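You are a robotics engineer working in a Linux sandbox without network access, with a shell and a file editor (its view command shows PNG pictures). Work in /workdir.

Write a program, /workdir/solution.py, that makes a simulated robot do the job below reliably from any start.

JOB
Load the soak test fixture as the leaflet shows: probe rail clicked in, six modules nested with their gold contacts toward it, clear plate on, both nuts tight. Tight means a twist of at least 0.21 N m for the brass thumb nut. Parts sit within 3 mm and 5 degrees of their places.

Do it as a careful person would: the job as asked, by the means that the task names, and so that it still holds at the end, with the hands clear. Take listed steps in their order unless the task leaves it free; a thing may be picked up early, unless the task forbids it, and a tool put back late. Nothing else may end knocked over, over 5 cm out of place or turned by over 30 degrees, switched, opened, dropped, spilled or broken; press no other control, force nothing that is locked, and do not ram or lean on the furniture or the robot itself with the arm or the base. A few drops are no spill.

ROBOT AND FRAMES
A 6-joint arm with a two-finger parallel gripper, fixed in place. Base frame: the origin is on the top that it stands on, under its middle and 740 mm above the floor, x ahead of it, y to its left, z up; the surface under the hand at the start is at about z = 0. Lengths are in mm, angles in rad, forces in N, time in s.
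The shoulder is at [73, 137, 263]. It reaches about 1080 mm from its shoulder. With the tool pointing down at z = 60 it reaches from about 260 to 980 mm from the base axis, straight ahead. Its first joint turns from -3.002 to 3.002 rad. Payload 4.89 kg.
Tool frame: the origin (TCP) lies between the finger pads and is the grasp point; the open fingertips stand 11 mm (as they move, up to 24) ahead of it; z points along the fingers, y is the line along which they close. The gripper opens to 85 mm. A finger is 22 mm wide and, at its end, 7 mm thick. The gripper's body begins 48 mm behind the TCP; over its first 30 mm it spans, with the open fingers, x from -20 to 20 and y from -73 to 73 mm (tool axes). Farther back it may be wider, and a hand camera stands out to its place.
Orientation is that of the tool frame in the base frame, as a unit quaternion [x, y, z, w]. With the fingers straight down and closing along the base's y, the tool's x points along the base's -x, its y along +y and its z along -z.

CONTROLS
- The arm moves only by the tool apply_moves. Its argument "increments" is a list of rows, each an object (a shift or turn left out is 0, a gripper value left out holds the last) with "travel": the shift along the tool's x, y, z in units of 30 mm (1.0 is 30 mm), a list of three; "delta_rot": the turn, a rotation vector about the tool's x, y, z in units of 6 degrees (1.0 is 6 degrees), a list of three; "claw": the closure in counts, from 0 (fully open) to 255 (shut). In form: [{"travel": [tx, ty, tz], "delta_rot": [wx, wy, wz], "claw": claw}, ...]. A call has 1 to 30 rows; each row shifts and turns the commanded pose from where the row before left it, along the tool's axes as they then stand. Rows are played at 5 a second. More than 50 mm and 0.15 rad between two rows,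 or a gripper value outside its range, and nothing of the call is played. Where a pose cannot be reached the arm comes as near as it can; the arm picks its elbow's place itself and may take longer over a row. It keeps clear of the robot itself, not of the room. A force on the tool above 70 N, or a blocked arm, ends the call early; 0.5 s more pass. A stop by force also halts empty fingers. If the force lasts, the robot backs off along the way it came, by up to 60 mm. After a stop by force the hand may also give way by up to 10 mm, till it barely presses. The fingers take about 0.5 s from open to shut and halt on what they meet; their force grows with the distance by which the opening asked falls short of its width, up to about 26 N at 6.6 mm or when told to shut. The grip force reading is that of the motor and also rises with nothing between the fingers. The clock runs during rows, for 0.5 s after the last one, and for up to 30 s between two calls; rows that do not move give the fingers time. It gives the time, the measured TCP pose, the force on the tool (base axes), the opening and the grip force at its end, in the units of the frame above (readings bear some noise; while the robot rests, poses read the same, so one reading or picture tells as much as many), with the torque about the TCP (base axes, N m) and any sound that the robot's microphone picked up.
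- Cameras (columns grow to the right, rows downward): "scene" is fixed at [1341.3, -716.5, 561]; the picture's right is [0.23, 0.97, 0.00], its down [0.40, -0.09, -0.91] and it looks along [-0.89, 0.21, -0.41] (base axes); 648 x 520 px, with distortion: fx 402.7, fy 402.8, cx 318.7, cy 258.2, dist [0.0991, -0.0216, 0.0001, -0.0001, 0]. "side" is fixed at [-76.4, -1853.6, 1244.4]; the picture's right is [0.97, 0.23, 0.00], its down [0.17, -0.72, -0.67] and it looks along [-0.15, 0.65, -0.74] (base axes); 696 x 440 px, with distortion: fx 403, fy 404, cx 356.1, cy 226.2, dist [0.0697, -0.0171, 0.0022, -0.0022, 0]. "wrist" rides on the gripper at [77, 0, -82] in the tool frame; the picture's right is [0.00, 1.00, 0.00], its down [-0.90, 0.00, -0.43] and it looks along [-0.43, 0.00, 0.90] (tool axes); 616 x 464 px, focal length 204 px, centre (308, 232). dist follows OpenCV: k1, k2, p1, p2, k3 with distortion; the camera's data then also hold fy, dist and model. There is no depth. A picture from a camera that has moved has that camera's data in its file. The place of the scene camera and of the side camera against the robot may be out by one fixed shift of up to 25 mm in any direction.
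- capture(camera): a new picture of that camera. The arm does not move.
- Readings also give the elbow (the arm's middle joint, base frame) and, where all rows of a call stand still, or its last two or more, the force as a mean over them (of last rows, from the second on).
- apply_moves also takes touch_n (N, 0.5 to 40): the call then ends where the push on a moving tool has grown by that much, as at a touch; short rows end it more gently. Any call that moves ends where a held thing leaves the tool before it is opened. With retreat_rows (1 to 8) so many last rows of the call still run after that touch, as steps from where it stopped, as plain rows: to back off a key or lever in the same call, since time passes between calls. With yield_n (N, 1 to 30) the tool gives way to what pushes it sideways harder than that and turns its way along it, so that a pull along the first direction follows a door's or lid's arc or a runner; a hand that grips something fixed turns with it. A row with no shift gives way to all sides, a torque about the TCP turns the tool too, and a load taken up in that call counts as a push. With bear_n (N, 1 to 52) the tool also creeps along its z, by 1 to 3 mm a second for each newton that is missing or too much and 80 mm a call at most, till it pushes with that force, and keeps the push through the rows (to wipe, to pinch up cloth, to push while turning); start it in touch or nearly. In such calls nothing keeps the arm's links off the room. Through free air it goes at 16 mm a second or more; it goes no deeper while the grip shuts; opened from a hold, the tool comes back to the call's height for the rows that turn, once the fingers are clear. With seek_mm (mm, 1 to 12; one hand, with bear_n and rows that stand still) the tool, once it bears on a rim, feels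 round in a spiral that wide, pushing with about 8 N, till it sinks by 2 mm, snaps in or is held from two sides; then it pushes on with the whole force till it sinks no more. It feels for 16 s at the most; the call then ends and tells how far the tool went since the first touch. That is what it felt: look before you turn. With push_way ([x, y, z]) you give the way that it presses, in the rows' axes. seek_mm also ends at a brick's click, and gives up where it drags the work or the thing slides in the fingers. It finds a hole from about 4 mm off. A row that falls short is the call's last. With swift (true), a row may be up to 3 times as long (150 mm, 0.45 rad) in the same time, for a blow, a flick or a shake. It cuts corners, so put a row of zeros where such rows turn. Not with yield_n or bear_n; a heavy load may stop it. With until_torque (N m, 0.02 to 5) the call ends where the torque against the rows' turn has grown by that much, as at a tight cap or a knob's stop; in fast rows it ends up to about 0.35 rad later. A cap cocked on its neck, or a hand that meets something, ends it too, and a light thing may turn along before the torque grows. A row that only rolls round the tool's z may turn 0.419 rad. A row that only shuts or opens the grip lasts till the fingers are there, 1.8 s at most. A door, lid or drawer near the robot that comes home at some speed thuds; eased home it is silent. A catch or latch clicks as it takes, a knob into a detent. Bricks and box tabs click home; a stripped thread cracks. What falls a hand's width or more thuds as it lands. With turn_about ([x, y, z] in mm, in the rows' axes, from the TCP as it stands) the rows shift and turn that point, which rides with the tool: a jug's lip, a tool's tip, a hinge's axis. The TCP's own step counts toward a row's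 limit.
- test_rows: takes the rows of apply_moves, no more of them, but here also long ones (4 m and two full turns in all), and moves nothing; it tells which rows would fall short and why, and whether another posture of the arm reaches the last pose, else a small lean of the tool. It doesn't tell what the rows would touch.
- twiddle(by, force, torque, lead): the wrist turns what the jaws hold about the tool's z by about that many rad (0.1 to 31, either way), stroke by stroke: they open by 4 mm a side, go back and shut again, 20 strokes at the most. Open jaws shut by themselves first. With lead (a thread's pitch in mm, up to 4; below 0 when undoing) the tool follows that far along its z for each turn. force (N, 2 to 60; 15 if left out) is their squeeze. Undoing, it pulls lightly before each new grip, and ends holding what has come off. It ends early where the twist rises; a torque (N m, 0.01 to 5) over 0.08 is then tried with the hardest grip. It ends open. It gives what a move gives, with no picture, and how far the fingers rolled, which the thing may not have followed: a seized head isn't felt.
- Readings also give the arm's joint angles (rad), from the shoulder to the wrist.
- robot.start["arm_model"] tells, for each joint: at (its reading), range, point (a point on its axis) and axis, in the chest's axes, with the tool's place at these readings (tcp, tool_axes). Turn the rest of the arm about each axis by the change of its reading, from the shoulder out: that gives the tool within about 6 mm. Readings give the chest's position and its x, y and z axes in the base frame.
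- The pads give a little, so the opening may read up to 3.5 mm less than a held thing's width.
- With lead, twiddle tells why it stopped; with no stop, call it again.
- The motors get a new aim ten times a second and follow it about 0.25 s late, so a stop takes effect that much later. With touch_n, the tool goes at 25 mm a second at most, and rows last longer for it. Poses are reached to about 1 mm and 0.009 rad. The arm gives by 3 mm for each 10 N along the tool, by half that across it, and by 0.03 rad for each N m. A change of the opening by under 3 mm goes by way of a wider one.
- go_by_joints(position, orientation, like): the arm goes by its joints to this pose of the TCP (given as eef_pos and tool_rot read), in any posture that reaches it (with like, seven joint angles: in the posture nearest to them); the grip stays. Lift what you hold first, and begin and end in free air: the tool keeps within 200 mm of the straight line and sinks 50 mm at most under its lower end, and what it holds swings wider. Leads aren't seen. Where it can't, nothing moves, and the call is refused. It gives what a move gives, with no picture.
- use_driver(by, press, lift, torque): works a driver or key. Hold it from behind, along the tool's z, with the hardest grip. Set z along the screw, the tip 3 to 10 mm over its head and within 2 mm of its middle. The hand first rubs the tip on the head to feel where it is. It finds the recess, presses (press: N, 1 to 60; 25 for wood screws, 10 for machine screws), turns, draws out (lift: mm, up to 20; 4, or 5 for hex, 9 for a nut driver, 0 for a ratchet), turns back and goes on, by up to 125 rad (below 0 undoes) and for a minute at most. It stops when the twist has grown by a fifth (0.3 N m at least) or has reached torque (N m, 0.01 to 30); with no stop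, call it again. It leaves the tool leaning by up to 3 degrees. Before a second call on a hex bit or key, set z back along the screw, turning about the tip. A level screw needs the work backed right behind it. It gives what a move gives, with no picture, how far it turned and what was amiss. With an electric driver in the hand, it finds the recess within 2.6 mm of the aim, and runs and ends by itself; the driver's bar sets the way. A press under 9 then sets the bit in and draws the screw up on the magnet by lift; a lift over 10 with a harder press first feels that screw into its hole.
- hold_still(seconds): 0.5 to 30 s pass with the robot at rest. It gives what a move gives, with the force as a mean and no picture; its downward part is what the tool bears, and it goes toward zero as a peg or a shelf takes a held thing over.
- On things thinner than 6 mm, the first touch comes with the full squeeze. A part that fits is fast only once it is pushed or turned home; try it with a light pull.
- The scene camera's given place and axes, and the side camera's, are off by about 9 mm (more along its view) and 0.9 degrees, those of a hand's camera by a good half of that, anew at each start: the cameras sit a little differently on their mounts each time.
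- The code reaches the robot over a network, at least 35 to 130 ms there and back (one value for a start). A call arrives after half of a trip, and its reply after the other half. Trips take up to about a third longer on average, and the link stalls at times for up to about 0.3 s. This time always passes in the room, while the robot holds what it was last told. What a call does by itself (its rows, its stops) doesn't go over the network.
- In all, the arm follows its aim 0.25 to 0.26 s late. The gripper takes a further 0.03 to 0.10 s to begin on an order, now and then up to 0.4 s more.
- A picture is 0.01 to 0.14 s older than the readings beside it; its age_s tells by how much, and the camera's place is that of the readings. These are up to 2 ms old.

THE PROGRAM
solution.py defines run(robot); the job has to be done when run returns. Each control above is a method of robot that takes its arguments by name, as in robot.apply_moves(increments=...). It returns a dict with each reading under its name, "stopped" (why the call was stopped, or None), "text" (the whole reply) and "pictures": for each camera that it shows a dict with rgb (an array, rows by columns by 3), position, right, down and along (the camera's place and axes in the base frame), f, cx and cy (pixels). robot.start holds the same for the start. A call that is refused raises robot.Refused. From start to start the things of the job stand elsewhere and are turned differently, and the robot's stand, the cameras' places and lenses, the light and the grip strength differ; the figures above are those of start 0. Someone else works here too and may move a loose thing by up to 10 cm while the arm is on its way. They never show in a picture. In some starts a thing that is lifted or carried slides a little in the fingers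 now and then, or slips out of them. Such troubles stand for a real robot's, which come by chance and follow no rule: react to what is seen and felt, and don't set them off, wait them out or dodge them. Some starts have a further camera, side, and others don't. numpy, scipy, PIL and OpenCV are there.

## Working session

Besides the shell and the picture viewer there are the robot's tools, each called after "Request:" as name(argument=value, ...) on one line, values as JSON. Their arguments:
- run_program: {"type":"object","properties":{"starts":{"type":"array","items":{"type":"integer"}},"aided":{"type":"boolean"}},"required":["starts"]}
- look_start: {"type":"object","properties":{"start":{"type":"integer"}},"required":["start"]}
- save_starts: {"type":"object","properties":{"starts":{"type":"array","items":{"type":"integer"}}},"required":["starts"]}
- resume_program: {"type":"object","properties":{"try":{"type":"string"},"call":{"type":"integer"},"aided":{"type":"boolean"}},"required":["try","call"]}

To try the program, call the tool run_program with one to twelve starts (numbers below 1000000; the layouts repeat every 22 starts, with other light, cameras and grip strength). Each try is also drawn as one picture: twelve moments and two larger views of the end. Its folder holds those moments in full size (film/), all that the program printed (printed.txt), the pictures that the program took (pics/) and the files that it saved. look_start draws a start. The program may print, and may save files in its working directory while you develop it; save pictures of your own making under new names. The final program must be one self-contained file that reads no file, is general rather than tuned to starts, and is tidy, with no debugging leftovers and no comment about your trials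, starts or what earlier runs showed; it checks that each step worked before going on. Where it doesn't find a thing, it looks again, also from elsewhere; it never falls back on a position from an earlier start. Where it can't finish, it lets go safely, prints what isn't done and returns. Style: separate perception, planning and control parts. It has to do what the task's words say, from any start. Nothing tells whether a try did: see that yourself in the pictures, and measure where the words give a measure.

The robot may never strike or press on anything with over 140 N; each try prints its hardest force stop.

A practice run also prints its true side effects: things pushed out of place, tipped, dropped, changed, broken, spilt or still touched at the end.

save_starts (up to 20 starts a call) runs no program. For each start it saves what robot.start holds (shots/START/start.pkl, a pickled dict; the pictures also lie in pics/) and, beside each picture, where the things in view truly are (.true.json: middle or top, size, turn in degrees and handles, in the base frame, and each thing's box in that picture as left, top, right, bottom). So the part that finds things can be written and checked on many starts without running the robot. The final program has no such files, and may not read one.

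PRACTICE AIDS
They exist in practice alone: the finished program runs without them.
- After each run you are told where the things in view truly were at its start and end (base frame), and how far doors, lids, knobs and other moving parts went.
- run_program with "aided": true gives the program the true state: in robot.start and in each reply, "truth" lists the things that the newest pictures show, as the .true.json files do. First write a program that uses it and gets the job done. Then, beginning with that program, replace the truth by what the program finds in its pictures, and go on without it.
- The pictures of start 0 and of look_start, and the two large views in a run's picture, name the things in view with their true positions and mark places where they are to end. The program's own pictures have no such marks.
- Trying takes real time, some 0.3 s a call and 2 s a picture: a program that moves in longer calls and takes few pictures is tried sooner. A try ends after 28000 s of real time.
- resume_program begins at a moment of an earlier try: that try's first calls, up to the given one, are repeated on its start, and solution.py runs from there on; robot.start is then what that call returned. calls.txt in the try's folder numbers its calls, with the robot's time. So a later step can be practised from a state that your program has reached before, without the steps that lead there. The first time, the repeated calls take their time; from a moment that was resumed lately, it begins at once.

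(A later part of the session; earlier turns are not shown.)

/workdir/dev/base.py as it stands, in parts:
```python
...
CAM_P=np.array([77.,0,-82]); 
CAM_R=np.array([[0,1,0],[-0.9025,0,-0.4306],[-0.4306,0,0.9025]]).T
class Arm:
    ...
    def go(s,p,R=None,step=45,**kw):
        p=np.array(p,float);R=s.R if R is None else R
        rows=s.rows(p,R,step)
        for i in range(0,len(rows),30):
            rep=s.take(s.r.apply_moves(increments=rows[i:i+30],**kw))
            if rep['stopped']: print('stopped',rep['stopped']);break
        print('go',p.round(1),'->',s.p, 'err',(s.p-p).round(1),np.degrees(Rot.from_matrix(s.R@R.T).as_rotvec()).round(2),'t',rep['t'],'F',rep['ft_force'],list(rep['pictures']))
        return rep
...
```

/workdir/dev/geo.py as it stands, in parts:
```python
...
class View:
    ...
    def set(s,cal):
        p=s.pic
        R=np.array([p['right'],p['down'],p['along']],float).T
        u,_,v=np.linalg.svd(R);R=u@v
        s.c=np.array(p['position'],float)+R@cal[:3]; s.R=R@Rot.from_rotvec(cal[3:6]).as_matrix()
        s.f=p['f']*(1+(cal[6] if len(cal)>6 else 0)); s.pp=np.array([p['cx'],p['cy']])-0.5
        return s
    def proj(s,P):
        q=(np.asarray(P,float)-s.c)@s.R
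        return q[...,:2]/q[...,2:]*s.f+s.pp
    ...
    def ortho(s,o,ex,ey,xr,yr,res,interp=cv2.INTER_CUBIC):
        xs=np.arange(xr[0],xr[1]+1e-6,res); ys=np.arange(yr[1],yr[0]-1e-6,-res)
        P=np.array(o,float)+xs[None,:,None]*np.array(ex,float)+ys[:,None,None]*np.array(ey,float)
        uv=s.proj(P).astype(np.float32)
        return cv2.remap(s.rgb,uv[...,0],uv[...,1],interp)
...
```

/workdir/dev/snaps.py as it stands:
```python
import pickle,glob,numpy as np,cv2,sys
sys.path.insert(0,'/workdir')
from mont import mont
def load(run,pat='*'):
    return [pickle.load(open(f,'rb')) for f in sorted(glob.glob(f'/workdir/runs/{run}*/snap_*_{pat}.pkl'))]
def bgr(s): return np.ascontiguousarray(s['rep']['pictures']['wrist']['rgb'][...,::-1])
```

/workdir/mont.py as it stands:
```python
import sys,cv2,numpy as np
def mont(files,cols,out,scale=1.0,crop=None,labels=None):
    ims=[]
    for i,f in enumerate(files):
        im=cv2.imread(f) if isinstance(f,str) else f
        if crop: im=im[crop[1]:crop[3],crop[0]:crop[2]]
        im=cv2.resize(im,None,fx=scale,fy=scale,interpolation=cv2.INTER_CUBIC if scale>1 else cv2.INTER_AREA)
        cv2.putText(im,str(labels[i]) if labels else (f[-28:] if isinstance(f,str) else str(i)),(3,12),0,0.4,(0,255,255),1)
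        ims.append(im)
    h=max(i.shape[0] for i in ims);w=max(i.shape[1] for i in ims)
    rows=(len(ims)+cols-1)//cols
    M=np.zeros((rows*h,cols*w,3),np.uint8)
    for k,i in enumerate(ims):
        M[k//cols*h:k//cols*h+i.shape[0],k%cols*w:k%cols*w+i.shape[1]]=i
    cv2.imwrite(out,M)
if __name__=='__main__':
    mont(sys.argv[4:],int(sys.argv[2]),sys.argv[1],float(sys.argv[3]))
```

```bash
cd /workdir; python3 - <<'E'
import sys; sys.path.insert(0,'dev')
from base import *
np.set_printoptions(suppress=True,linewidth=200)
L=pickle.load(open('runs/009_start1/log.pkl','rb'))
for i,e in enumerate(L):
    r=e['rep']; R=Rot.from_quat(r['tool_rot']).as_matrix()
    if e['tag'] in('ax1','rep'): continue
    s=f"{e['tag']} {e['p'].round(2)} err {(np.array(r['eef_pos'])-e['p']).round(1)} yaw {np.degrees(np.arctan2(-e['R'][1,0],-e['R'][0,0])):.1f} {np.degrees(Rot.from_matrix(R@e['R'].T).as_rotvec()).round(2)}"
    if 'cam' in e:
        c=e['cam'];Rc=np.array([c['right'],c['down'],c['along']]).T@CAM_R.T
        s+=f" cam-cmd {(c['position']-Rc@CAM_P-e['p']).round(1)} {np.degrees(Rot.from_matrix(Rc@e['R'].T).as_rotvec()).round(2)} cam-eef {(Rc.T@(c['position']-Rc@CAM_P-r['eef_pos'])).round(1)}"
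    else: s+=f" {r['joint angles']}"
    if e['tag'].startswith('ax') and i%2: continue
    print(s)
E
```

```text
a [ 600. -200.  150.] err [ 0.8  1.8 -2.1] yaw -0.0 [-0.11  0.11  0.11] [-0.585, 0.41, 0.0, 1.895, 2.306, 1.573, -0.586]
ax0 [ 600.5 -200.   150. ] err [ 0.5  0.5 -1. ] yaw -0.0 [0.   0.   0.11] cam-cmd [ 1.   0.  -1.4] [-0.05  0.05  0.09] cam-eef [-0.5 -0.5  0.4]
ax0 [ 601. -200.  150.] err [ 0.3  0.  -1. ] yaw -0.0 [0.   0.   0.11] cam-cmd [ 0.8 -0.8 -1.3] [-0.07  0.06  0.09] cam-eef [-0.5 -0.8  0.3]
ax0 [ 601.5 -200.   150. ] err [-0.2  0.1 -0.9] yaw -0.0 [0.   0.   0.11] cam-cmd [ 0.3 -0.7 -1.2] [-0.08  0.05  0.1 ] cam-eef [-0.5 -0.8  0.3]
ax0 [ 602. -200.  150.] err [-0.7  0.1 -0.9] yaw -0.0 [0.   0.   0.11] cam-cmd [-0.2 -0.7 -1.2] [-0.08  0.06  0.1 ] cam-eef [-0.5 -0.8  0.3]
ax0 [ 602.5 -200.   150. ] err [-0.1 -0.9 -0.9] yaw -0.0 [0.   0.   0.11] cam-cmd [ 0.5 -1.5 -1.4] [-0.05  0.07  0.09] cam-eef [-0.6 -0.6  0.5]
ax0 [ 603. -200.  150.] err [-0.6 -0.9 -0.9] yaw -0.0 [0.   0.   0.11] cam-cmd [ 0.  -1.5 -1.4] [-0.05  0.06  0.09] cam-eef [-0.6 -0.6  0.5]
ax0 [ 603.5 -200.   150. ] err [-1.1 -0.9 -0.8] yaw -0.0 [0.   0.   0.11] cam-cmd [-0.5 -1.5 -1.4] [-0.05  0.06  0.09] cam-eef [-0.6 -0.6  0.6]
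ax0 [ 604. -200.  150.] err [-0.8 -0.7 -0.9] yaw -0.0 [0.   0.   0.11] cam-cmd [-0.1 -1.  -1.3] [-0.05  0.07  0.09] cam-eef [-0.7 -0.3  0.4]
ax0 [ 603.5 -200.   150. ] err [-1.2 -0.7  0.1] yaw -0.0 [0.   0.   0.11] cam-cmd [-0.6 -1.4 -0.2] [-0.05  0.05  0.1 ] cam-eef [-0.6 -0.7  0.3]
ax0 [ 603. -200.  150.] err [-0.8  0.2 -0.1] yaw -0.0 [0.   0.   0.11] cam-cmd [-0.2 -0.6 -0.2] [-0.07  0.06  0.1 ] cam-eef [-0.6 -0.8  0.1]
ax0 [ 602.5 -200.   150. ] err [-0.1 -0.7 -1.1] yaw -0.0 [0.   0.   0.11] cam-cmd [ 0.6 -1.4 -1.7] [-0.05  0.06  0.08] cam-eef [-0.7 -0.7  0.6]
ax0 [ 602. -200.  150.] err [-0.4 -1.  -1.1] yaw -0.0 [0.   0.   0.11] cam-cmd [ 0.  -1.9 -1.3] [-0.06  0.06  0.1 ] cam-eef [-0.4 -0.9  0.2]
ax0 [ 601.5 -200.   150. ] err [ 0.1 -1.  -1.1] yaw -0.0 [0.   0.   0.11] cam-cmd [ 0.5 -1.9 -1.3] [-0.06  0.07  0.1 ] cam-eef [-0.4 -0.9  0.2]
ax0 [ 601. -200.  150.] err [ 0.3 -0.1  0.1] yaw -0.0 [0.   0.   0.11] cam-cmd [ 0.8 -0.6 -0.7] [-0.08  0.05  0.09] cam-eef [-0.5 -0.5  0.8]
ax0 [ 600.5 -200.   150. ] err [ 0.8 -0.4 -0.7] yaw -0.0 [0.   0.   0.11] cam-cmd [ 1.3 -1.  -1.2] [-0.07  0.05  0.09] cam-eef [-0.5 -0.6  0.5]
ax0 [ 600. -200.  150.] err [ 0.2 -0.5 -0.7] yaw -0.0 [0.   0.   0.11] cam-cmd [ 1.  -1.2 -1.2] [-0.05  0.07  0.09] cam-eef [-0.8 -0.8  0.5]
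ax2 [ 600.  -200.   150.5] err [-0.7 -0.3  0.3] yaw -0.0 [0.   0.   0.11] [-0.59, 0.405, 0.0, 1.895, 2.3, 1.571, -0.592]
ax2 [ 600. -200.  151.] err [ 0.4 -0.1 -0.5] yaw -0.0 [0.   0.   0.11] [-0.59, 0.407, 0.0, 1.894, 2.299, 1.571, -0.59]
ax2 [ 600.  -200.   151.5] err [-0.4 -1.5 -1. ] yaw -0.0 [0.   0.   0.11] [-0.592, 0.405, 0.0, 1.894, 2.3, 1.571, -0.593]
ax2 [ 600. -200.  152.] err [-0.5 -1.4 -0.6] yaw -0.0 [0.   0.   0.11] [-0.592, 0.405, 0.0, 1.894, 2.297, 1.571, -0.593]
ax2 [ 600.  -200.   152.5] err [-0.5 -1.4 -1.1] yaw -0.0 [0.   0.   0.11] [-0.592, 0.405, 0.0, 1.894, 2.297, 1.571, -0.593]
ax2 [ 600. -200.  153.] err [-0.5 -1.4 -1.6] yaw -0.0 [0.   0.   0.11] [-0.592, 0.405, 0.0, 1.894, 2.297, 1.571, -0.593]
ax2 [ 600.  -200.   153.5] err [ 0.1 -0.5 -0.5] yaw -0.0 [0.   0.   0.11] [-0.59, 0.401, 0.0, 1.892, 2.293, 1.571, -0.592]
ax2 [ 600. -200.  154.] err [ 0.1 -0.5 -1.1] yaw -0.0 [0.   0.   0.11] [-0.59, 0.401, 0.0, 1.892, 2.293, 1.571, -0.592]
ax2 [ 600.  -200.   153.5] err [ 0.5 -1.3 -1.4] yaw -0.0 [0.   0.   0.11] [-0.592, 0.405, 0.0, 1.89, 2.295, 1.571, -0.592]
ax2 [ 600. -200.  153.] err [ 0.4 -1.2 -0.8] yaw -0.0 [0.   0.   0.11] [-0.59, 0.403, 0.0, 1.89, 2.295, 1.571, -0.592]
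ax2 [ 600.  -200.   152.5] err [ 0.4 -1.2 -0.3] yaw -0.0 [0.   0.   0.11] [-0.59, 0.403, 0.0, 1.89, 2.295, 1.571, -0.592]
ax2 [ 600. -200.  152.] err [ 0.4 -1.  -1. ] yaw -0.0 [0.   0.   0.11] [-0.59, 0.405, 0.0, 1.892, 2.297, 1.571, -0.592]
ax2 [ 600.  -200.   151.5] err [ 0.4 -1.  -0.4] yaw -0.0 [0.   0.   0.11] [-0.59, 0.405, 0.0, 1.892, 2.297, 1.571, -0.592]
ax2 [ 600. -200.  151.] err [ 0.3 -1.3 -1. ] yaw -0.0 [0.   0.   0.11] [-0.59, 0.407, 0.0, 1.892, 2.3, 1.571, -0.592]
ax2 [ 600.  -200.   150.5] err [ 0.3 -1.2 -0.4] yaw -0.0 [0.   0.   0.11] [-0.59, 0.407, 0.0, 1.892, 2.3, 1.571, -0.592]
ax2 [ 600. -200.  150.] err [ 0.2 -0.9 -0.9] yaw -0.0 [0.   0.   0.11] [-0.59, 0.408, 0.0, 1.894, 2.302, 1.571, -0.592]
yaw [ 600. -200.  150.] err [ 0.2 -0.9 -0.8] yaw 0.1 [0.   0.   0.01] [-0.59, 0.408, 0.0, 1.894, 2.302, 1.571, -0.592]
yaw [ 600. -200.  150.] err [ 0.2 -0.9 -0.8] yaw 0.2 [ 0.    0.   -0.09] [-0.59, 0.408, 0.0, 1.894, 2.302, 1.571, -0.592]
yaw [ 600. -200.  150.] err [ 0.2 -0.9 -0.8] yaw 0.3 [ 0.    0.   -0.19] [-0.59, 0.408, 0.0, 1.894, 2.302, 1.571, -0.592]
yaw [ 600. -200.  150.] err [ 0.2 -0.9 -0.8] yaw 0.4 [ 0.    0.   -0.29] [-0.59, 0.408, 0.0, 1.894, 2.302, 1.571, -0.592]
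yaw [ 600. -200.  150.] err [ 0.1 -0.9 -0.4] yaw 0.5 [0.   0.   0.07] [-0.59, 0.408, 0.0, 1.894, 2.3, 1.571, -0.6]
yaw [ 600. -200.  150.] err [ 0.1 -0.9 -0.4] yaw 0.6 [ 0.    0.   -0.03] [-0.59, 0.408, 0.0, 1.894, 2.302, 1.571, -0.6]
yaw [ 600. -200.  150.] err [ 0.1 -0.9 -0.4] yaw 0.7 [ 0.    0.   -0.13] [-0.59, 0.408, 0.0, 1.894, 2.302, 1.571, -0.6]
yaw [ 600. -200.  150.] err [ 0.1 -0.9 -0.4] yaw 0.8 [ 0.    0.   -0.23] [-0.59, 0.408, 0.0, 1.894, 2.302, 1.571, -0.6]
yaw [ 600. -200.  150.] err [ 0.1 -0.9 -0.4] yaw 0.9 [ 0.    0.   -0.33] [-0.59, 0.408, 0.0, 1.894, 2.302, 1.571, -0.6]
yaw [ 600. -200.  150.] err [ 0.1 -0.9 -0.4] yaw 1.0 [0.   0.   0.15] [-0.59, 0.408, 0.0, 1.894, 2.302, 1.571, -0.609]
yaw [ 600. -200.  150.] err [ 0.1 -0.9 -0.4] yaw 1.1 [0.   0.   0.05] [-0.59, 0.408, 0.0, 1.894, 2.302, 1.571, -0.609]
yaw [ 600. -200.  150.] err [ 0.1 -0.9 -0.4] yaw 1.2 [ 0.    0.   -0.05] [-0.59, 0.408, 0.0, 1.894, 2.302, 1.571, -0.609]
yaw [ 600. -200.  150.] err [ 0.1 -0.9 -0.4] yaw 1.3 [ 0.    0.   -0.15] [-0.59, 0.408, 0.0, 1.894, 2.302, 1.571, -0.609]
yaw [ 600. -200.  150.] err [ 0.1 -0.9 -0.4] yaw 1.4 [ 0.    0.   -0.25] [-0.59, 0.408, 0.0, 1.894, 2.302, 1.571, -0.609]
yaw [ 600. -200.  150.] err [-0.6 -1.1 -0.5] yaw 1.3 [ 0.    0.   -0.15] [-0.592, 0.407, 0.0, 1.895, 2.302, 1.571, -0.611]
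yaw [ 600. -200.  150.] err [-0.2 -0.5 -0.4] yaw 1.2 [ 0.    0.   -0.05] [-0.59, 0.407, 0.0, 1.895, 2.302, 1.571, -0.609]
yaw [ 600. -200.  150.] err [-0.2 -0.4 -0.3] yaw 1.1 [0.   0.   0.05] [-0.59, 0.407, 0.0, 1.895, 2.302, 1.571, -0.609]
yaw [ 600. -200.  150.] err [-0.2 -0.4 -0.3] yaw 1.0 [0.   0.   0.15] [-0.59, 0.407, 0.0, 1.895, 2.302, 1.571, -0.609]
yaw [ 600. -200.  150.] err [-0.2 -0.4 -0.3] yaw 0.9 [0.   0.   0.25] [-0.59, 0.407, 0.0, 1.895, 2.302, 1.571, -0.609]
yaw [ 600. -200.  150.] err [-0.2 -0.5 -0.3] yaw 0.8 [ 0.    0.   -0.23] [-0.59, 0.407, 0.0, 1.895, 2.302, 1.571, -0.6]
yaw [ 600. -200.  150.] err [-0.2 -0.4 -0.4] yaw 0.7 [ 0.    0.   -0.13] [-0.59, 0.407, 0.0, 1.895, 2.302, 1.571, -0.6]
yaw [ 600. -200.  150.] err [-0.2 -0.4 -0.4] yaw 0.6 [ 0.    0.   -0.03] [-0.59, 0.407, 0.0, 1.895, 2.302, 1.571, -0.6]
yaw [ 600. -200.  150.] err [ 0.9 -0.3 -0.5] yaw 0.5 [0.   0.   0.07] [-0.588, 0.408, 0.0, 1.892, 2.3, 1.571, -0.599]
yaw [ 600. -200.  150.] err [ 0.6 -0.5 -0.4] yaw 0.4 [0.   0.   0.17] [-0.59, 0.408, 0.0, 1.894, 2.302, 1.571, -0.599]
yaw [ 600. -200.  150.] err [ 0.6 -0.5 -0.4] yaw 0.3 [ 0.    0.   -0.19] [-0.59, 0.408, 0.0, 1.894, 2.302, 1.571, -0.59]
yaw [ 600. -200.  150.] err [ 0.6 -0.5 -0.4] yaw 0.2 [ 0.    0.   -0.09] [-0.59, 0.408, 0.0, 1.894, 2.302, 1.571, -0.59]
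yaw [ 600. -200.  150.] err [-0.4 -0.6 -0.5] yaw 0.1 [0.   0.   0.01] [-0.59, 0.407, 0.0, 1.895, 2.302, 1.571, -0.592]
yaw [ 600. -200.  150.] err [-0.4 -0.6 -0.5] yaw 0.0 [0.   0.   0.11] [-0.59, 0.407, 0.0, 1.895, 2.302, 1.571, -0.592]
rnd [ 641.09 -246.04  134.1 ] err [-0.4 -0.5 -0.6] yaw -55.4 [-0.21 -0.15 -0.29] cam-cmd [-0.1 -1.1 -1. ] [-0.17 -0.02 -0.26] cam-eef [-0.7 -0.1  0.4]
rnd [ 693.98 -117.45  190.66] err [-0.5 -1.2 -1.3] yaw 26.3 [0.   0.   0.05] cam-cmd [-0.  -1.4 -1.6] [-0.05  0.07 -0.03] cam-eef [-0.3 -0.5  0.3]
rnd [ 613.09 -112.99  211.59] err [ 0.5 -1.  -0.6] yaw -57.0 [ 0.    0.   -0.25] cam-cmd [ 0.9 -1.7 -0.8] [-0.02  0.03 -0.19] cam-eef [-0.8 -0.1  0.2]
rnd [ 707.22 -293.28  202.97] err [ 0.1 -1.2 -0.5] yaw -37.2 [-0.29  0.22 -0.17] cam-cmd [ 0.5 -1.8 -0.8] [-0.25  0.22 -0.14] cam-eef [-0.7 -0.2  0.3]
rnd [ 708.95 -191.71  159.97] err [ 1.2  0.4 -0.2] yaw -8.9 [-0.21  0.25  0.03] cam-cmd [ 1.7 -0.4 -0.4] [-0.18  0.27  0.07] cam-eef [-0.6 -0.7  0.2]
rnd [ 458.5  -275.14  197.06] err [-0.4  1.2 -2.9] yaw 16.9 [-0.1  -0.13 -0.18] cam-cmd [ 0.   0.8 -3.2] [-0.16 -0.07 -0.16] cam-eef [-0.3 -0.6  0.4]
rnd [ 634.62 -223.26  229.72] err [-1.7  0.8 -1.1] yaw 55.1 [-0.11  0.2   0.08] cam-cmd [-1.2  0.1 -1.6] [-0.13  0.24  0.13] cam-eef [ 0.3 -0.7  0.5]
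rnd [ 655.66 -169.91  198.84] err [-0.5 -1.  -0.1] yaw -12.7 [-0.22  0.14  0.1 ] cam-cmd [-0.1 -1.8 -0.7] [-0.18  0.21  0.08] cam-eef [-0.5 -0.7  0.5]
rnd [ 490.53 -155.7   182.54] err [-1.3 -2.2 -0. ] yaw -21.7 [-0.11  0.02  0.18] cam-cmd [-0.9 -2.8 -0.7] [-0.15  0.14  0.12] cam-eef [-0.7 -0.4  0.7]
rnd [ 595.75 -122.1   223.4 ] err [ 0.7 -0.6  0.1] yaw -16.3 [-0.31  0.28 -0.14] cam-cmd [ 1.2 -1.  -0. ] [-0.23  0.31 -0.07] cam-eef [-0.5 -0.3  0.1]
rnd [ 621.46 -235.63  189.43] err [-0.5  0.3 -1.9] yaw -18.6 [ 0.08 -0.24  0.16] cam-cmd [-0.1 -0.4 -2.1] [ 0.03 -0.17  0.12] cam-eef [-0.6 -0.6  0.2]
rnd [ 567.49 -121.95  152.72] err [ 0.  -0.9 -0. ] yaw 14.1 [-0.03  0.23 -0.34] cam-cmd [ 0.4 -1.5 -0.5] [-0.14  0.29 -0.31] cam-eef [-0.2 -0.7  0.5]
rnd [ 475.2  -133.47  208.71] err [-0.3 -1.8 -0.4] yaw -29.9 [ 0.03  0.11 -0.04] cam-cmd [ 0.1 -2.4 -0.8] [ 0.06  0.15 -0.04] cam-eef [-0.7 -0.3  0.4]
rnd [ 712.95 -288.29  163.61] err [-2.7 -2.6  1. ] yaw -40.1 [-0.11  0.04  0.2 ] cam-cmd [-2.4 -2.8  0.5] [-0.18  0.1   0.22] cam-eef [-0.4  0.1  0.4]
rnd [ 585.1  -140.74  153.06] err [0.3 0.5 1.3] yaw -51.3 [-0.1   0.05 -0.1 ] cam-cmd [ 0.7 -0.7  0.8] [-0.08  0.09 -0.04] cam-eef [-1.3 -0.4  0.5]
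rnd [ 571.37 -260.3   139.08] err [-0.1 -0.4 -0.6] yaw 9.2 [-0.1  -0.24 -0.14] cam-cmd [ 0.2 -1.  -0.9] [-0.13 -0.15 -0.08] cam-eef [-0.1 -0.6  0.3]
rnd [ 539.61 -165.6   149.95] err [-0.6 -1.7  0.1] yaw 50.7 [-0.21 -0.1   0.16] cam-cmd [-0.4 -2.4 -0.2] [-0.2  -0.06  0.14] cam-eef [ 0.4 -0.6  0.4]
rnd [ 559.53 -278.9   192.91] err [-1.6 -0.9 -1.7] yaw 48.9 [-0.01 -0.26  0.08] cam-cmd [-1.4 -1.7 -2.1] [-0.13 -0.11  0.06] cam-eef [ 0.4 -0.7  0.4]
rnd [ 582.11 -109.08  179.99] err [-0.5 -1.1  0.6] yaw -8.6 [-0.34  0.03 -0.04] cam-cmd [ 0.1 -1.9  0.2] [-0.27  0.1   0.01] cam-eef [-0.7 -0.7  0.4]
rnd [ 636.06 -100.98  224.89] err [-0.9 -2.  -1.4] yaw -4.6 [ 0.23  0.11 -0.01] cam-cmd [-0.7 -2.7 -1.7] [ 0.18  0.17 -0.04] cam-eef [-0.3 -0.6  0.3]
rnd [ 677.32 -200.52  182.93] err [ 0.1 -1.  -1.2] yaw 32.7 [-0.17  0.19  0.02] cam-cmd [ 0.6 -1.7 -1.3] [-0.34  0.21  0.06] cam-eef [-0.1 -0.8  0.1]
rnd [ 574.4  -153.1   201.11] err [-0.4 -0.4  0.4] yaw 49.5 [ 0.21  0.1  -0.12] cam-cmd [-0.1 -0.9  0.1] [ 0.12  0.13 -0.07] cam-eef [ 0.2 -0.6  0.3]
rnd [ 484.48 -154.2   222.74] err [-0.5  0.4 -0.6] yaw 53.6 [-0.15 -0.21 -0.03] cam-cmd [ 0.2  0.1 -0.7] [-0.12 -0.11  0.  ] cam-eef [-0.2 -0.7  0. ]
rnd [ 454.41 -127.27  228.12] err [-0.8 -0.2 -1.2] yaw 52.4 [-0.1  -0.05  0.17] cam-cmd [-0.4 -0.6 -1.9] [-0.13 -0.04  0.21] cam-eef [ 0.1 -0.6  0.7]
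rnd [ 494.63 -105.47  218.99] err [-0.8 -0.2  0.5] yaw 36.9 [-0.22  0.29  0.  ] cam-cmd [-0.4 -1.  -0. ] [-0.26  0.29 -0.  ] cam-eef [ 0.1 -0.9  0.5]
rnd [ 594.   -253.53  210.19] err [-1.3 -1.3  0.3] yaw 48.5 [0.16 0.2  0.14] cam-cmd [-0.8 -1.8 -0.3] [0.1  0.19 0.  ] cam-eef [ 0.1 -0.8  0.6]
rnd [ 529.84 -192.21  174.28] err [-1.6  0.3 -1. ] yaw 49.4 [ 0.05 -0.1   0.15] cam-cmd [-0.9 -0.2 -1.4] [0.04 0.06 0.17] cam-eef [-0.1 -0.9  0.4]
rnd [ 462.15 -153.6   191.44] err [-0.6 -0.4 -0.1] yaw -54.0 [-0.   -0.26 -0.06] cam-cmd [-0.  -1.  -0.4] [-0.05 -0.22 -0.09] cam-eef [-0.8  0.1  0.3]
rnd [ 665.77 -296.8   205.8 ] err [-1.1 -0.7  1.5] yaw 1.5 [0.34 0.   0.14] cam-cmd [-0.5 -1.1  1.5] [0.21 0.02 0.12] cam-eef [-0.5 -0.4  0. ]
rnd [ 728.73 -286.78  214.13] err [ 0.5 -0.1  0.7] yaw -49.7 [-0.05 -0.1   0.01] cam-cmd [ 0.8 -0.5  0.4] [ 0.04 -0.11  0.08] cam-eef [-0.5  0.1  0.2]
rep0 [ 600. -200.  150.] err [-1.9  0.5 -0.6] yaw -0.0 [0.   0.   0.11] [-0.59, 0.403, 0.0, 1.901, 2.304, 1.571, -0.592]
rep0 [ 600. -200.  150.] err [-1.7 -0.1 -0.9] yaw -0.0 [0. 0. 0.] [-0.592, 0.405, 0.0, 1.899, 2.304, 1.571, -0.592]
rep0 [ 600. -200.  150.] err [-0.3 -0.6 -0.4] yaw -0.0 [0. 0. 0.] [-0.592, 0.407, 0.0, 1.895, 2.302, 1.571, -0.592]
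rep0 [ 600. -200.  150.] err [-0.4 -1.2 -0.4] yaw -0.0 [0.   0.11 0.  ] [-0.592, 0.407, 0.0, 1.894, 2.3, 1.571, -0.593]
rep0 [ 600. -200.  150.] err [-1.2  0.  -0.8] yaw -0.0 [0. 0. 0.] [-0.592, 0.405, 0.0, 1.899, 2.304, 1.571, -0.592]
rep0 [ 600. -200.  150.] err [-0.8  0.2 -1.1] yaw -0.0 [0.11 0.   0.11] [-0.59, 0.407, 0.0, 1.897, 2.302, 1.571, -0.592]
rep0 [ 600. -200.  150.] err [ 0.1 -0.7 -0.8] yaw -0.0 [0. 0. 0.] [-0.59, 0.408, 0.0, 1.894, 2.302, 1.571, -0.592]
rep0 [ 600. -200.  150.] err [-0.4  1.5 -0.7] yaw -0.0 [0.11 0.   0.  ] [-0.588, 0.405, 0.0, 1.897, 2.302, 1.569, -0.588]
rep0 [ 600. -200.  150.] err [-0.2 -0.1  0.2] yaw -0.0 [0.11 0.   0.  ] [-0.59, 0.405, 0.0, 1.894, 2.299, 1.571, -0.592]
rep0 [ 600. -200.  150.] err [ 0.1  0.2 -0.6] yaw -0.0 [0. 0. 0.] [-0.59, 0.407, 0.0, 1.895, 2.302, 1.571, -0.59]
```

```bash
cd /workdir; python3 - <<'E'
import sys; sys.path.insert(0,'dev')
from snaps import *
mont([f'shots/{i}/pics/000_scene.png' for i in range(7,22)]+['shots/0/pics/000_scene.png'],4,'tmp/a.png',0.75,labels=list(range(7,22))+[0])
mont([f'shots/{i}/pics/000_wrist.png' for i in range(7,22)]+['shots/0/pics/000_wrist.png'],4,'tmp/b.png',0.78,labels=list(range(7,22))+[0])
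E
```

```text
(no output)
```

View /workdir/tmp/a.png

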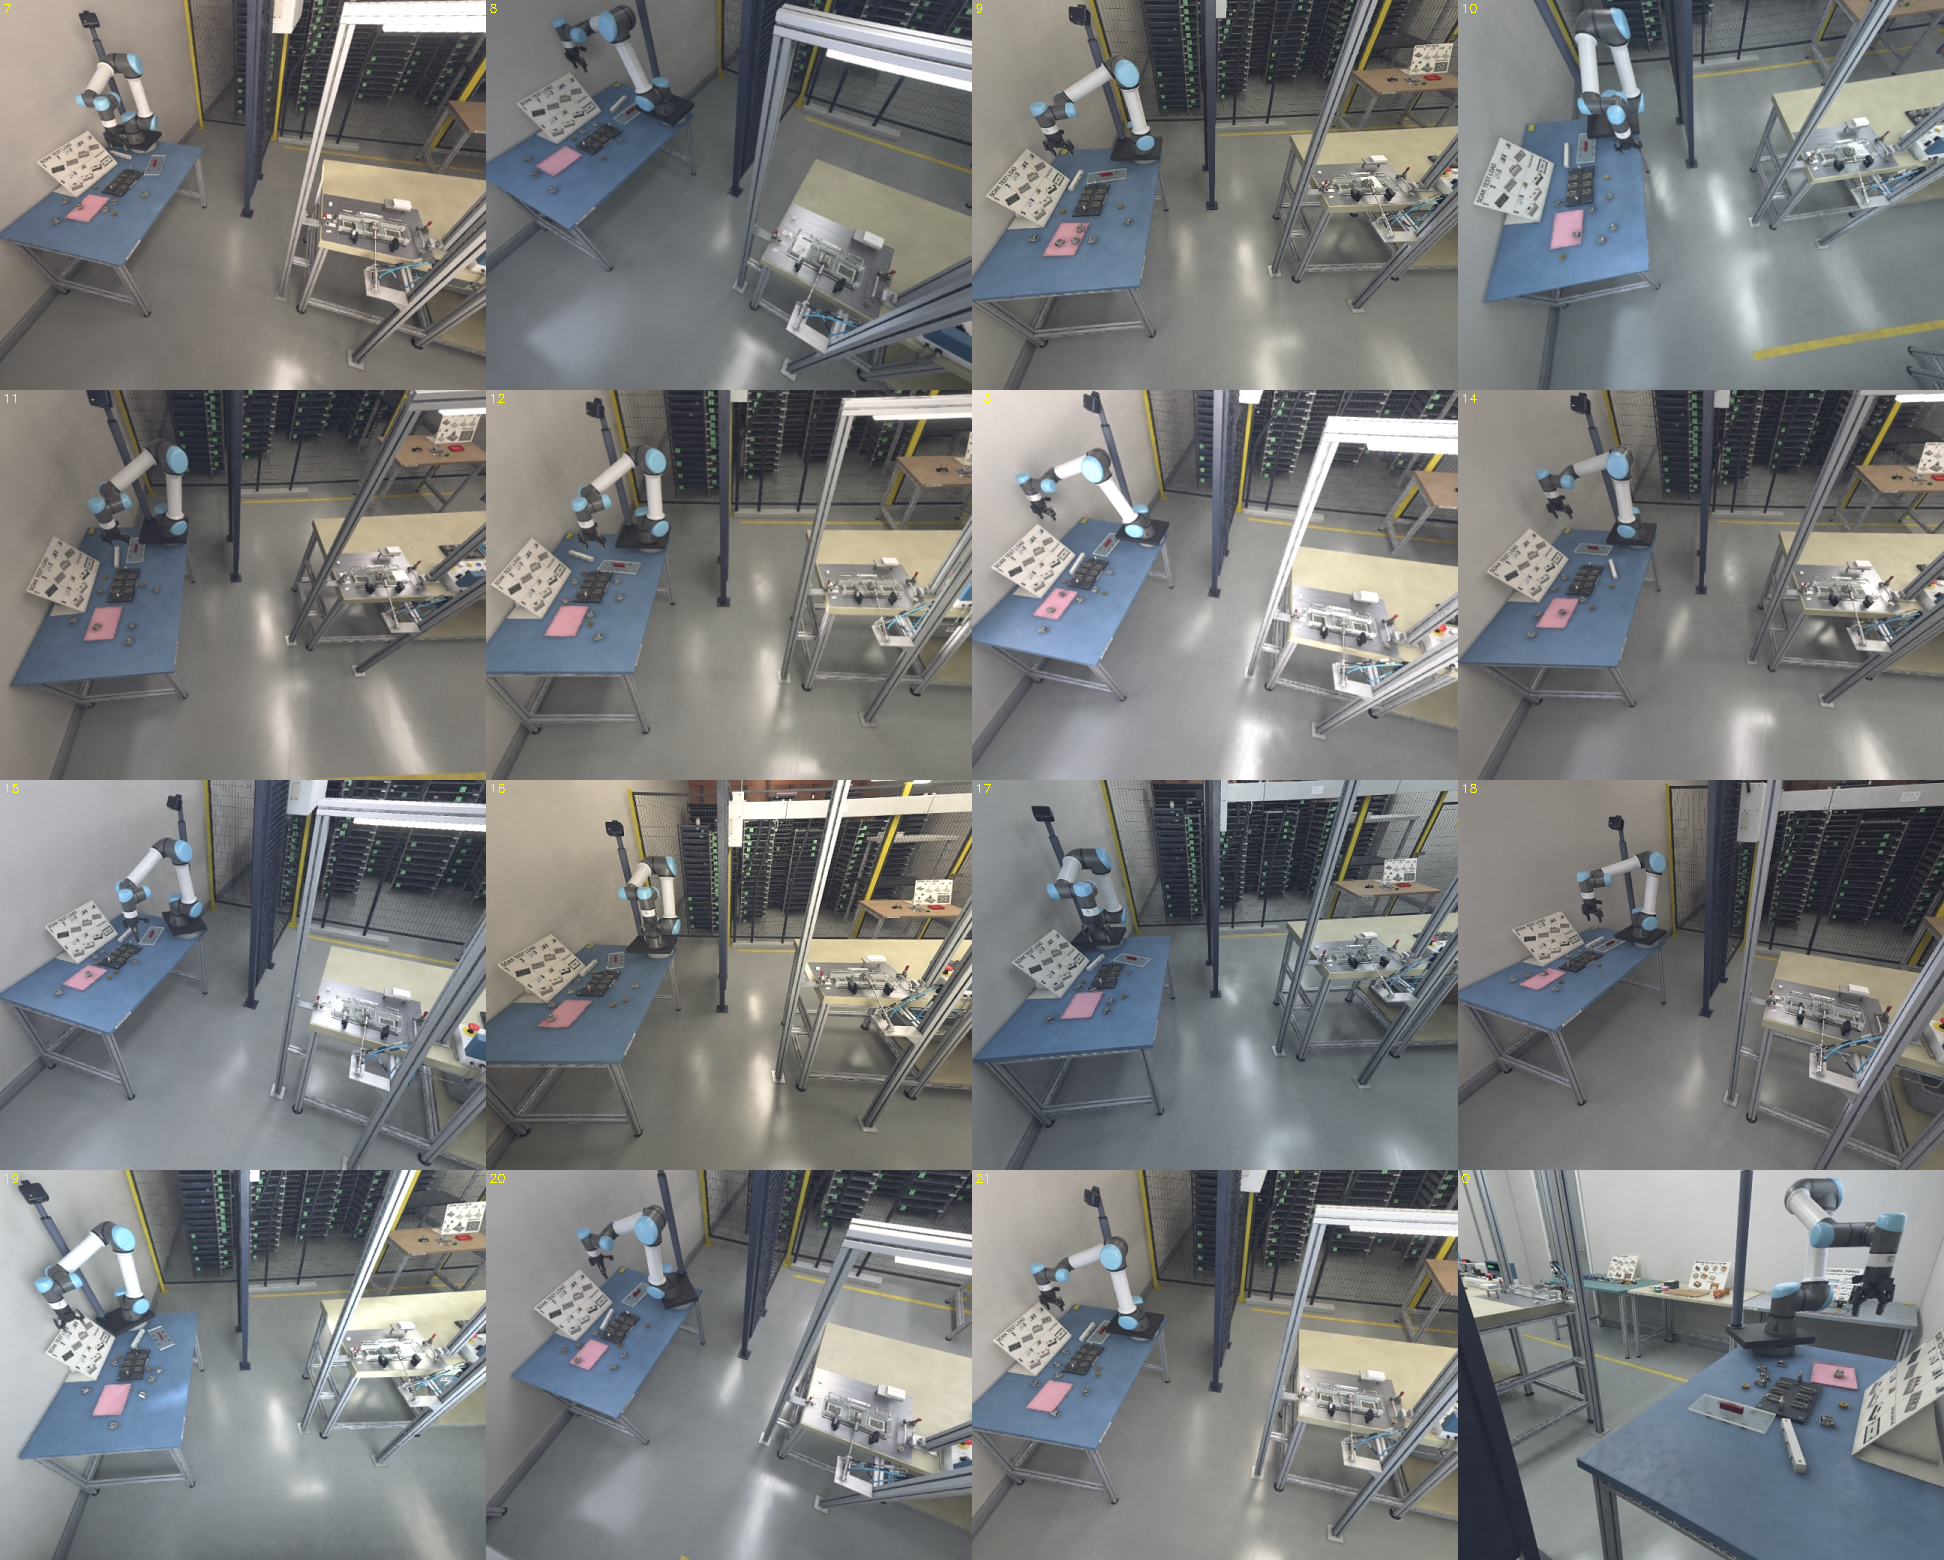

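View /workdir/tmp/b.png

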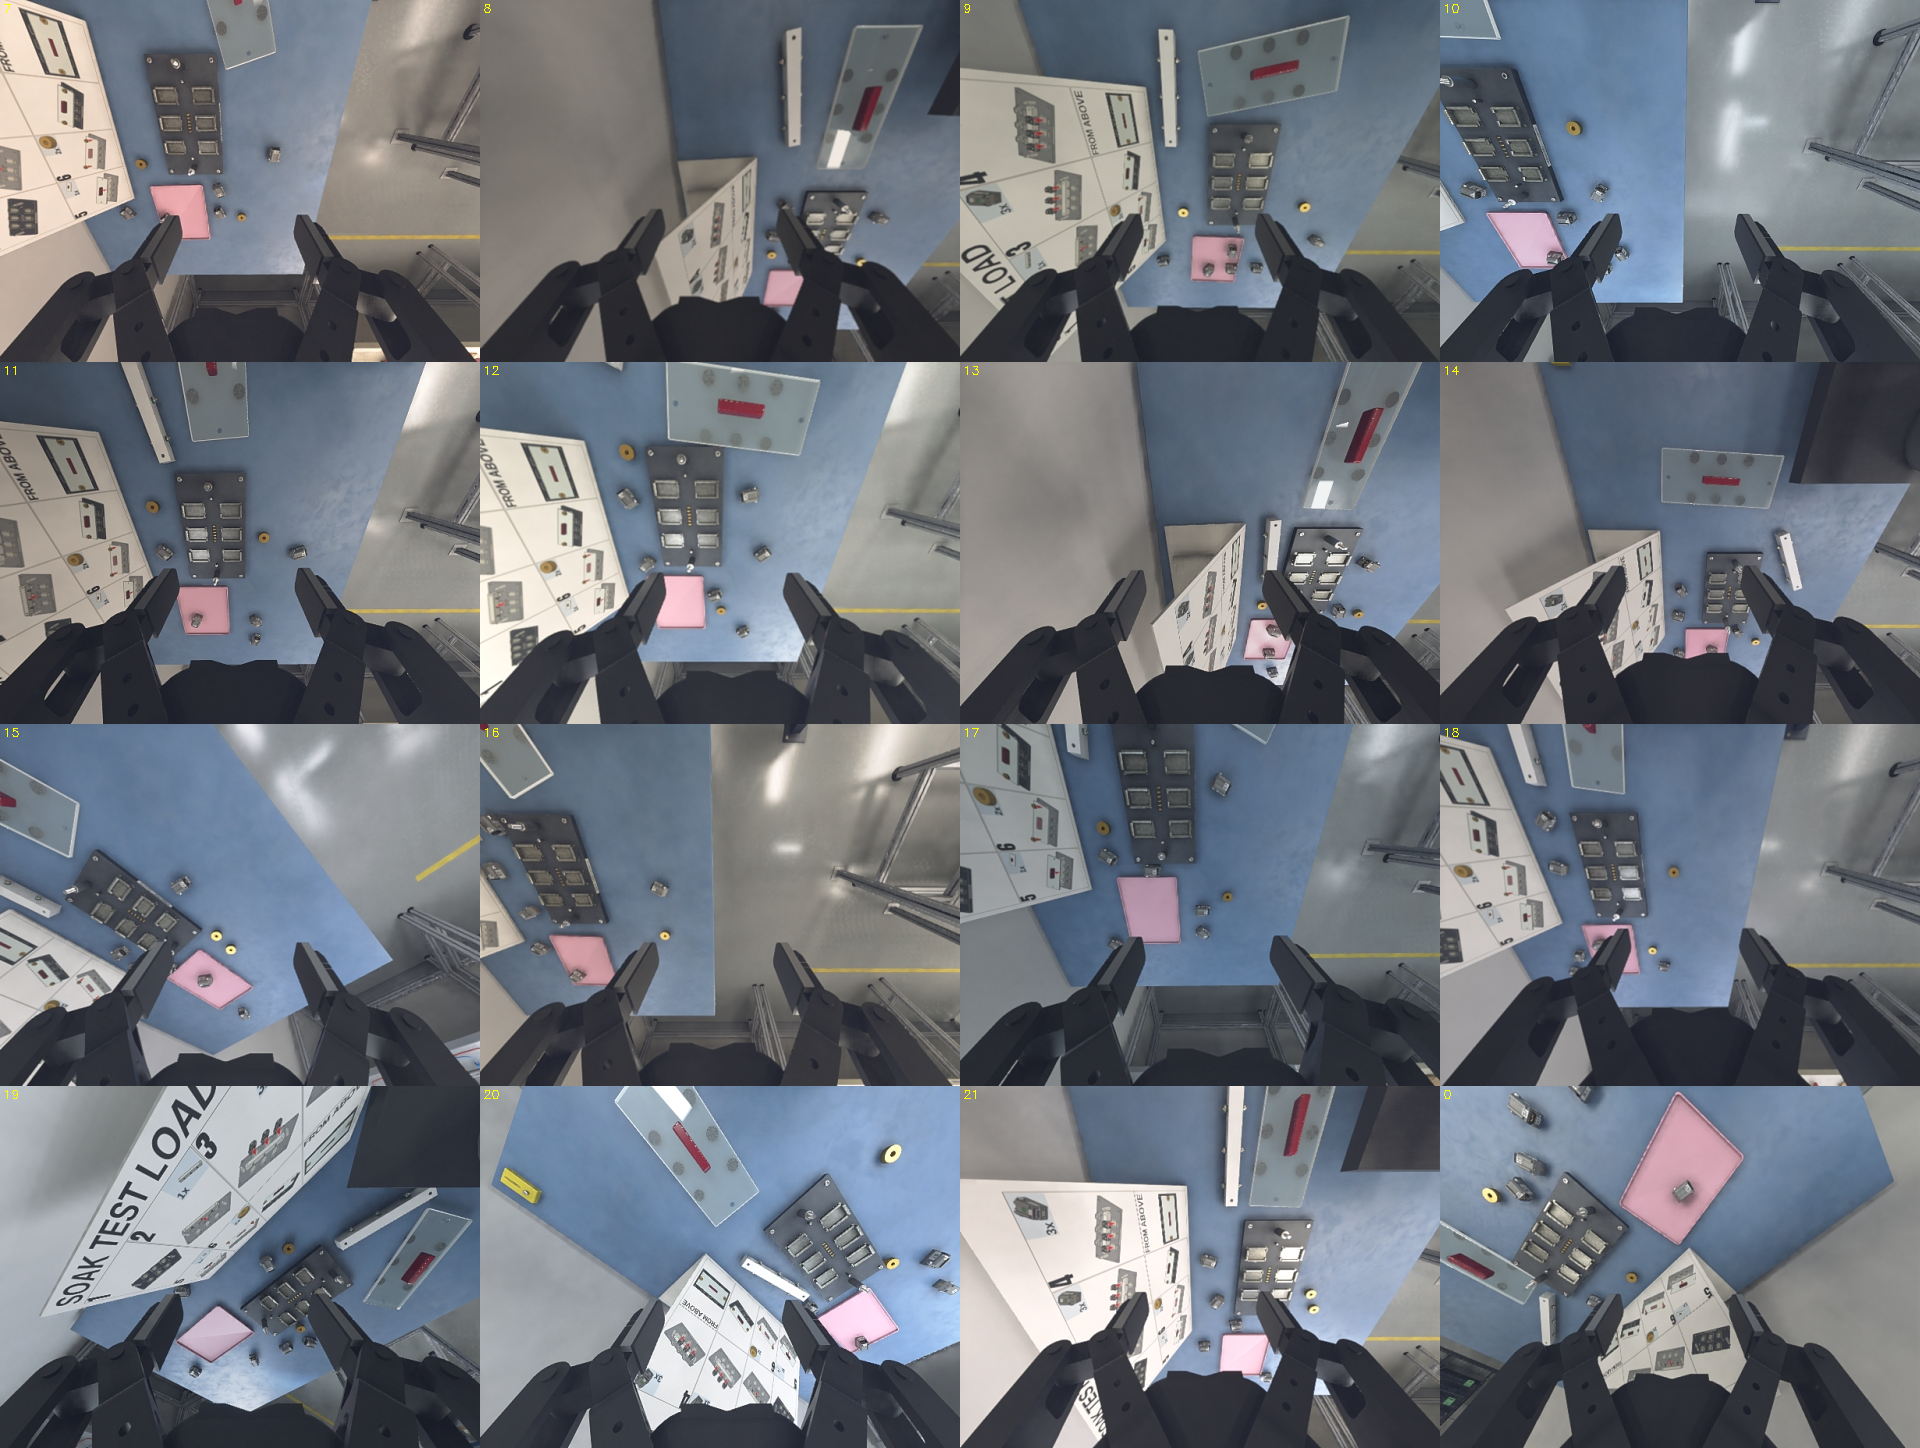

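```bash
cd /workdir; cat >> dev/geo.py <<'E'
from scipy.ndimage import map_coordinates
def Rz(a): return Rot.from_euler('z',a).as_matrix()
def edge_find(view,img,P,N,rng,pol=1):
    """P: 3d points, N: 3d outward normals; returns uv found, image normal, strength"""
    uv=view.proj(P); T=np.cross([0,0,1.],N)
    t=view.proj(P+T)-uv; t/=np.linalg.norm(t,axis=1)[:,None]
    n=np.stack([t[:,1],-t[:,0]],1); n*=np.sign(((view.proj(P+N)-uv)*n).sum(1))[:,None]
    s=np.arange(-rng-1,rng+1.01,0.25)
    prof=0
    for k in (-1,0,1):
        q=uv[:,None]+s[None,:,None]*n[:,None]+k*t[:,None]
        prof=prof+map_coordinates(img,[q[...,1],q[...,0]],order=1,mode='nearest')/3
    g=prof[:,6:]-prof[:,:-6]; g=g*pol if pol else abs(g); sm=s[3:-3]
    k=np.clip(g.argmax(1),1,g.shape[1]-2); i=np.arange(len(k))
    w=np.maximum(g-0.6*g[i,k][:,None],0)*(abs(sm[None]-sm[k][:,None])<1.3)
    off=(w*sm).sum(1)/np.maximum(w.sum(1),1e-9)
    ok=(uv[:,0]>4)&(uv[:,0]<611)&(uv[:,1]>4)&(uv[:,1]<459)
    return uv+off[:,None]*n,n,g[i,k]*ok
E
cat > dev/ba.py <<'E'
import sys; sys.path.insert(0,'/workdir/dev')
from snaps import *
from geo import *
from base import CAM_P,CAM_R
from scipy.optimize import least_squares
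np.set_printoptions(suppress=True,linewidth=200,precision=3)
S=load('006','cal')+load('007','fixtop')
mode=sys.argv[1]
pics=[]
for s in S:
    p=dict(s['rep']['pictures']['wrist'])
    if mode=='eef':
        Rc=np.array([p['right'],p['down'],p['along']]).T@CAM_R.T
        p['position']=np.array(s['arm']['eef_pos'])+Rc@CAM_P
    pics.append(p)
V=[View(p) for p in pics]
# cal7, x,y,yaw,h,L,W, bx,by,bz, pitch,pz
x=np.r_[np.zeros(7),481,-275,0.01,12,138.5,77,130,67,13,8,12.5]
def model(x):
    R=Rz(x[9]);o=np.array([x[7],x[8],0]);h,L,W=x[10:13]
    a=np.linspace(-0.95,0.95,30);b=np.linspace(-0.9,0.9,16)
    P=np.r_[[(L*t,s*W,h) for s in(1,-1) for t in a],[(s*L,W*t,h) for s in(1,-1) for t in b]]
    N=np.r_[[(0,s,0) for s in(1,-1) for t in a],[(s,0,0) for s in(1,-1) for t in b]]
    B=np.array([(i*x[13],j*x[14],x[15]) for i in(1,-1) for j in(1,-1)]+[((k-2.5)*x[16],0,x[17]) for k in range(6)])
    return P@R.T+o,N@R.T,B@R.T+o
for it,rng in enumerate([8,4,2,2]):
    P,N,B=model(x);obs=[]
    for v in V:
        v.set(x[:7]); img=v.rgb[...,2].astype(float)
        uv,n,g=edge_find(v,img,P,N,rng)
        u0=v.proj(P)
        ok=(g>12)&(((v.c-P)*N).sum(1)<0)&(u0[:,1]<265)
        bo=[]
        for k,b in enumerate(B):
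            u=v.proj(b)
            if not(15<u[0]<600 and 15<u[1]<265) or (k>=4 and it<1): continue
            r=(7 if it else 10) if k<4 else 4
            o=v.ortho(b,Rz(x[9])[:,0],Rz(x[9])[:,1],(-r,r),(-r,r),0.25).astype(float)
            w=o.mean(2) if k<4 else o[...,0]-o[...,2]
            bg=np.median(np.r_[w[0],w[-1],w[:,0],w[:,-1]]); w=np.clip(w-bg-8,0,25)
            if w.sum()<100: continue
            yy,xx=np.mgrid[:w.shape[0],:w.shape[1]]
            c=np.array([(w*xx).sum()/w.sum()*.25-r,r-(w*yy).sum()/w.sum()*.25,0])
            bo.append((k,v.proj(b+Rz(x[9])@c)))
        obs.append((ok,uv,n,bo))
    def res(x,split=False):
        P,N,B=model(x);r=[];rb=[]
        for v,(ok,uv,n,bo) in zip(V,obs):
            v.set(x[:7]); r.append(((v.proj(P)-uv)*n).sum(1)[ok])
            rb.append(np.concatenate([v.proj(B[k])-u for k,u in bo]) if bo else np.zeros(0))
        if split: return r,rb
        return np.r_[np.concatenate(r),np.concatenate(rb),(x[10]-12)*10]
    x=least_squares(res,x,loss='cauchy',f_scale=0.4,x_scale='jac').x
    r,rb=res(x,True)
    print(x[:3],np.degrees(x[3:6]),x[6:], np.median(abs(np.concatenate(r))),np.median(abs(np.concatenate(rb))))
print([round(np.median(abs(a)),2) for a in r]); print([round(np.median(abs(a)),2) for a in rb])
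np.save('/workdir/tmp/cal1.npy',x)
E
python3 dev/ba.py eef; python3 dev/ba.py cam
```

```text
[ 1.398 -1.505 -1.528] [ 0.019 -1.044  0.172] [  -0.002  479.916 -274.873    0.      12.     139.724   77.917  129.      66.922   15.533    8.      12.5  ] 0.24300515485390156 0.8180486759231371
[ 1.373 -1.556 -1.243] [ 0.025 -1.04   0.183] [  -0.004  480.016 -274.774    0.      12.     139.741   77.87   128.127   66.183   15.787    8.008   12.347] 0.20611964743286004 0.24848955097397152
[ 1.4   -1.537 -1.232] [ 0.035 -1.047  0.19 ] [  -0.004  480.016 -274.758    0.      12.     139.736   77.871  128.155   66.219   15.695    8.009   12.299] 0.200517302953014 0.25487044839695727
[ 1.401 -1.538 -1.228] [ 0.036 -1.047  0.189] [  -0.004  480.016 -274.756    0.      12.     139.735   77.868  128.156   66.219   15.69     8.008   12.297] 0.2016431410102884 0.25429656476299556
[np.float64(0.25), np.float64(0.12), np.float64(0.12), np.float64(0.17), np.float64(0.25), np.float64(0.23), np.float64(0.19), np.float64(0.18), np.float64(0.14), np.float64(0.16), np.float64(0.17), np.float64(0.32), np.float64(0.15), np.float64(0.24), np.float64(0.25), np.float64(0.15), np.float64(0.33), np.float64(0.27), np.float64(0.42), np.float64(0.13), np.float64(0.13), np.float64(0.33), np.float64(0.16), np.float64(0.05), np.float64(0.29)]
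[np.float64(0.22), np.float64(0.14), np.float64(0.24), np.float64(0.33), np.float64(0.23), np.float64(0.33), np.float64(0.22), np.float64(0.32), np.float64(0.21), np.float64(0.22), np.float64(0.27), np.float64(0.19), np.float64(0.18), np.float64(0.16), np.float64(0.1), np.float64(0.34), np.float64(0.16), np.float64(0.92), np.float64(0.34), np.float64(0.47), np.float64(0.47), np.float64(0.33), np.float64(0.32), np.float64(0.37), np.float64(0.29)]
[ 1.158 -1.28  -1.899] [ 0.053 -0.984  0.183] [  -0.003  480.393 -275.407    0.001   12.     139.918   77.99   128.829   66.891   15.722    8.      12.5  ] 0.19835585071222028 1.047783116868203
[ 1.178 -1.32  -1.656] [ 0.058 -0.982  0.18 ] [  -0.005  480.486 -275.312    0.001   12.001  139.969   77.972  128.382   66.228   15.82     8.014   12.381] 0.1993015768952208 0.2585752587160357
[ 1.187 -1.307 -1.613] [ 0.068 -0.985  0.182] [  -0.005  480.485 -275.299    0.001   12.001  139.965   77.966  128.396   66.239   15.771    8.015   12.325] 0.19399716836588493 0.25566549613884604
[ 1.191 -1.31  -1.609] [ 0.068 -0.986  0.182] [  -0.005  480.484 -275.296    0.001   12.001  139.965   77.963  128.399   66.241   15.765    8.015   12.318] 0.19537282501042974 0.25337439248906435
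[np.float64(0.37), np.float64(0.17), np.float64(0.09), np.float64(0.14), np.float64(0.2), np.float64(0.25), np.float64(0.13), np.float64(0.16), np.float64(0.17), np.float64(0.18), np.float64(0.14), np.float64(0.16), np.float64(0.18), np.float64(0.27), np.float64(0.2), np.float64(0.3), np.float64(0.18), np.float64(0.24), np.float64(0.2), np.float64(0.19), np.float64(0.22), np.float64(0.25), np.float64(0.1), np.float64(0.13), np.float64(0.35)]
[np.float64(0.23), np.float64(0.24), np.float64(0.2), np.float64(0.33), np.float64(0.28), np.float64(0.19), np.float64(0.25), np.float64(0.34), np.float64(0.18), np.float64(0.22), np.float64(0.24), np.float64(0.33), np.float64(0.16), np.float64(0.28), np.float64(0.22), np.float64(0.21), np.float64(0.24), np.float64(0.86), np.float64(0.33), np.float64(0.45), np.float64(0.39), np.float64(0.22), np.float64(0.23), np.float64(0.34), np.float64(0.28)]
```

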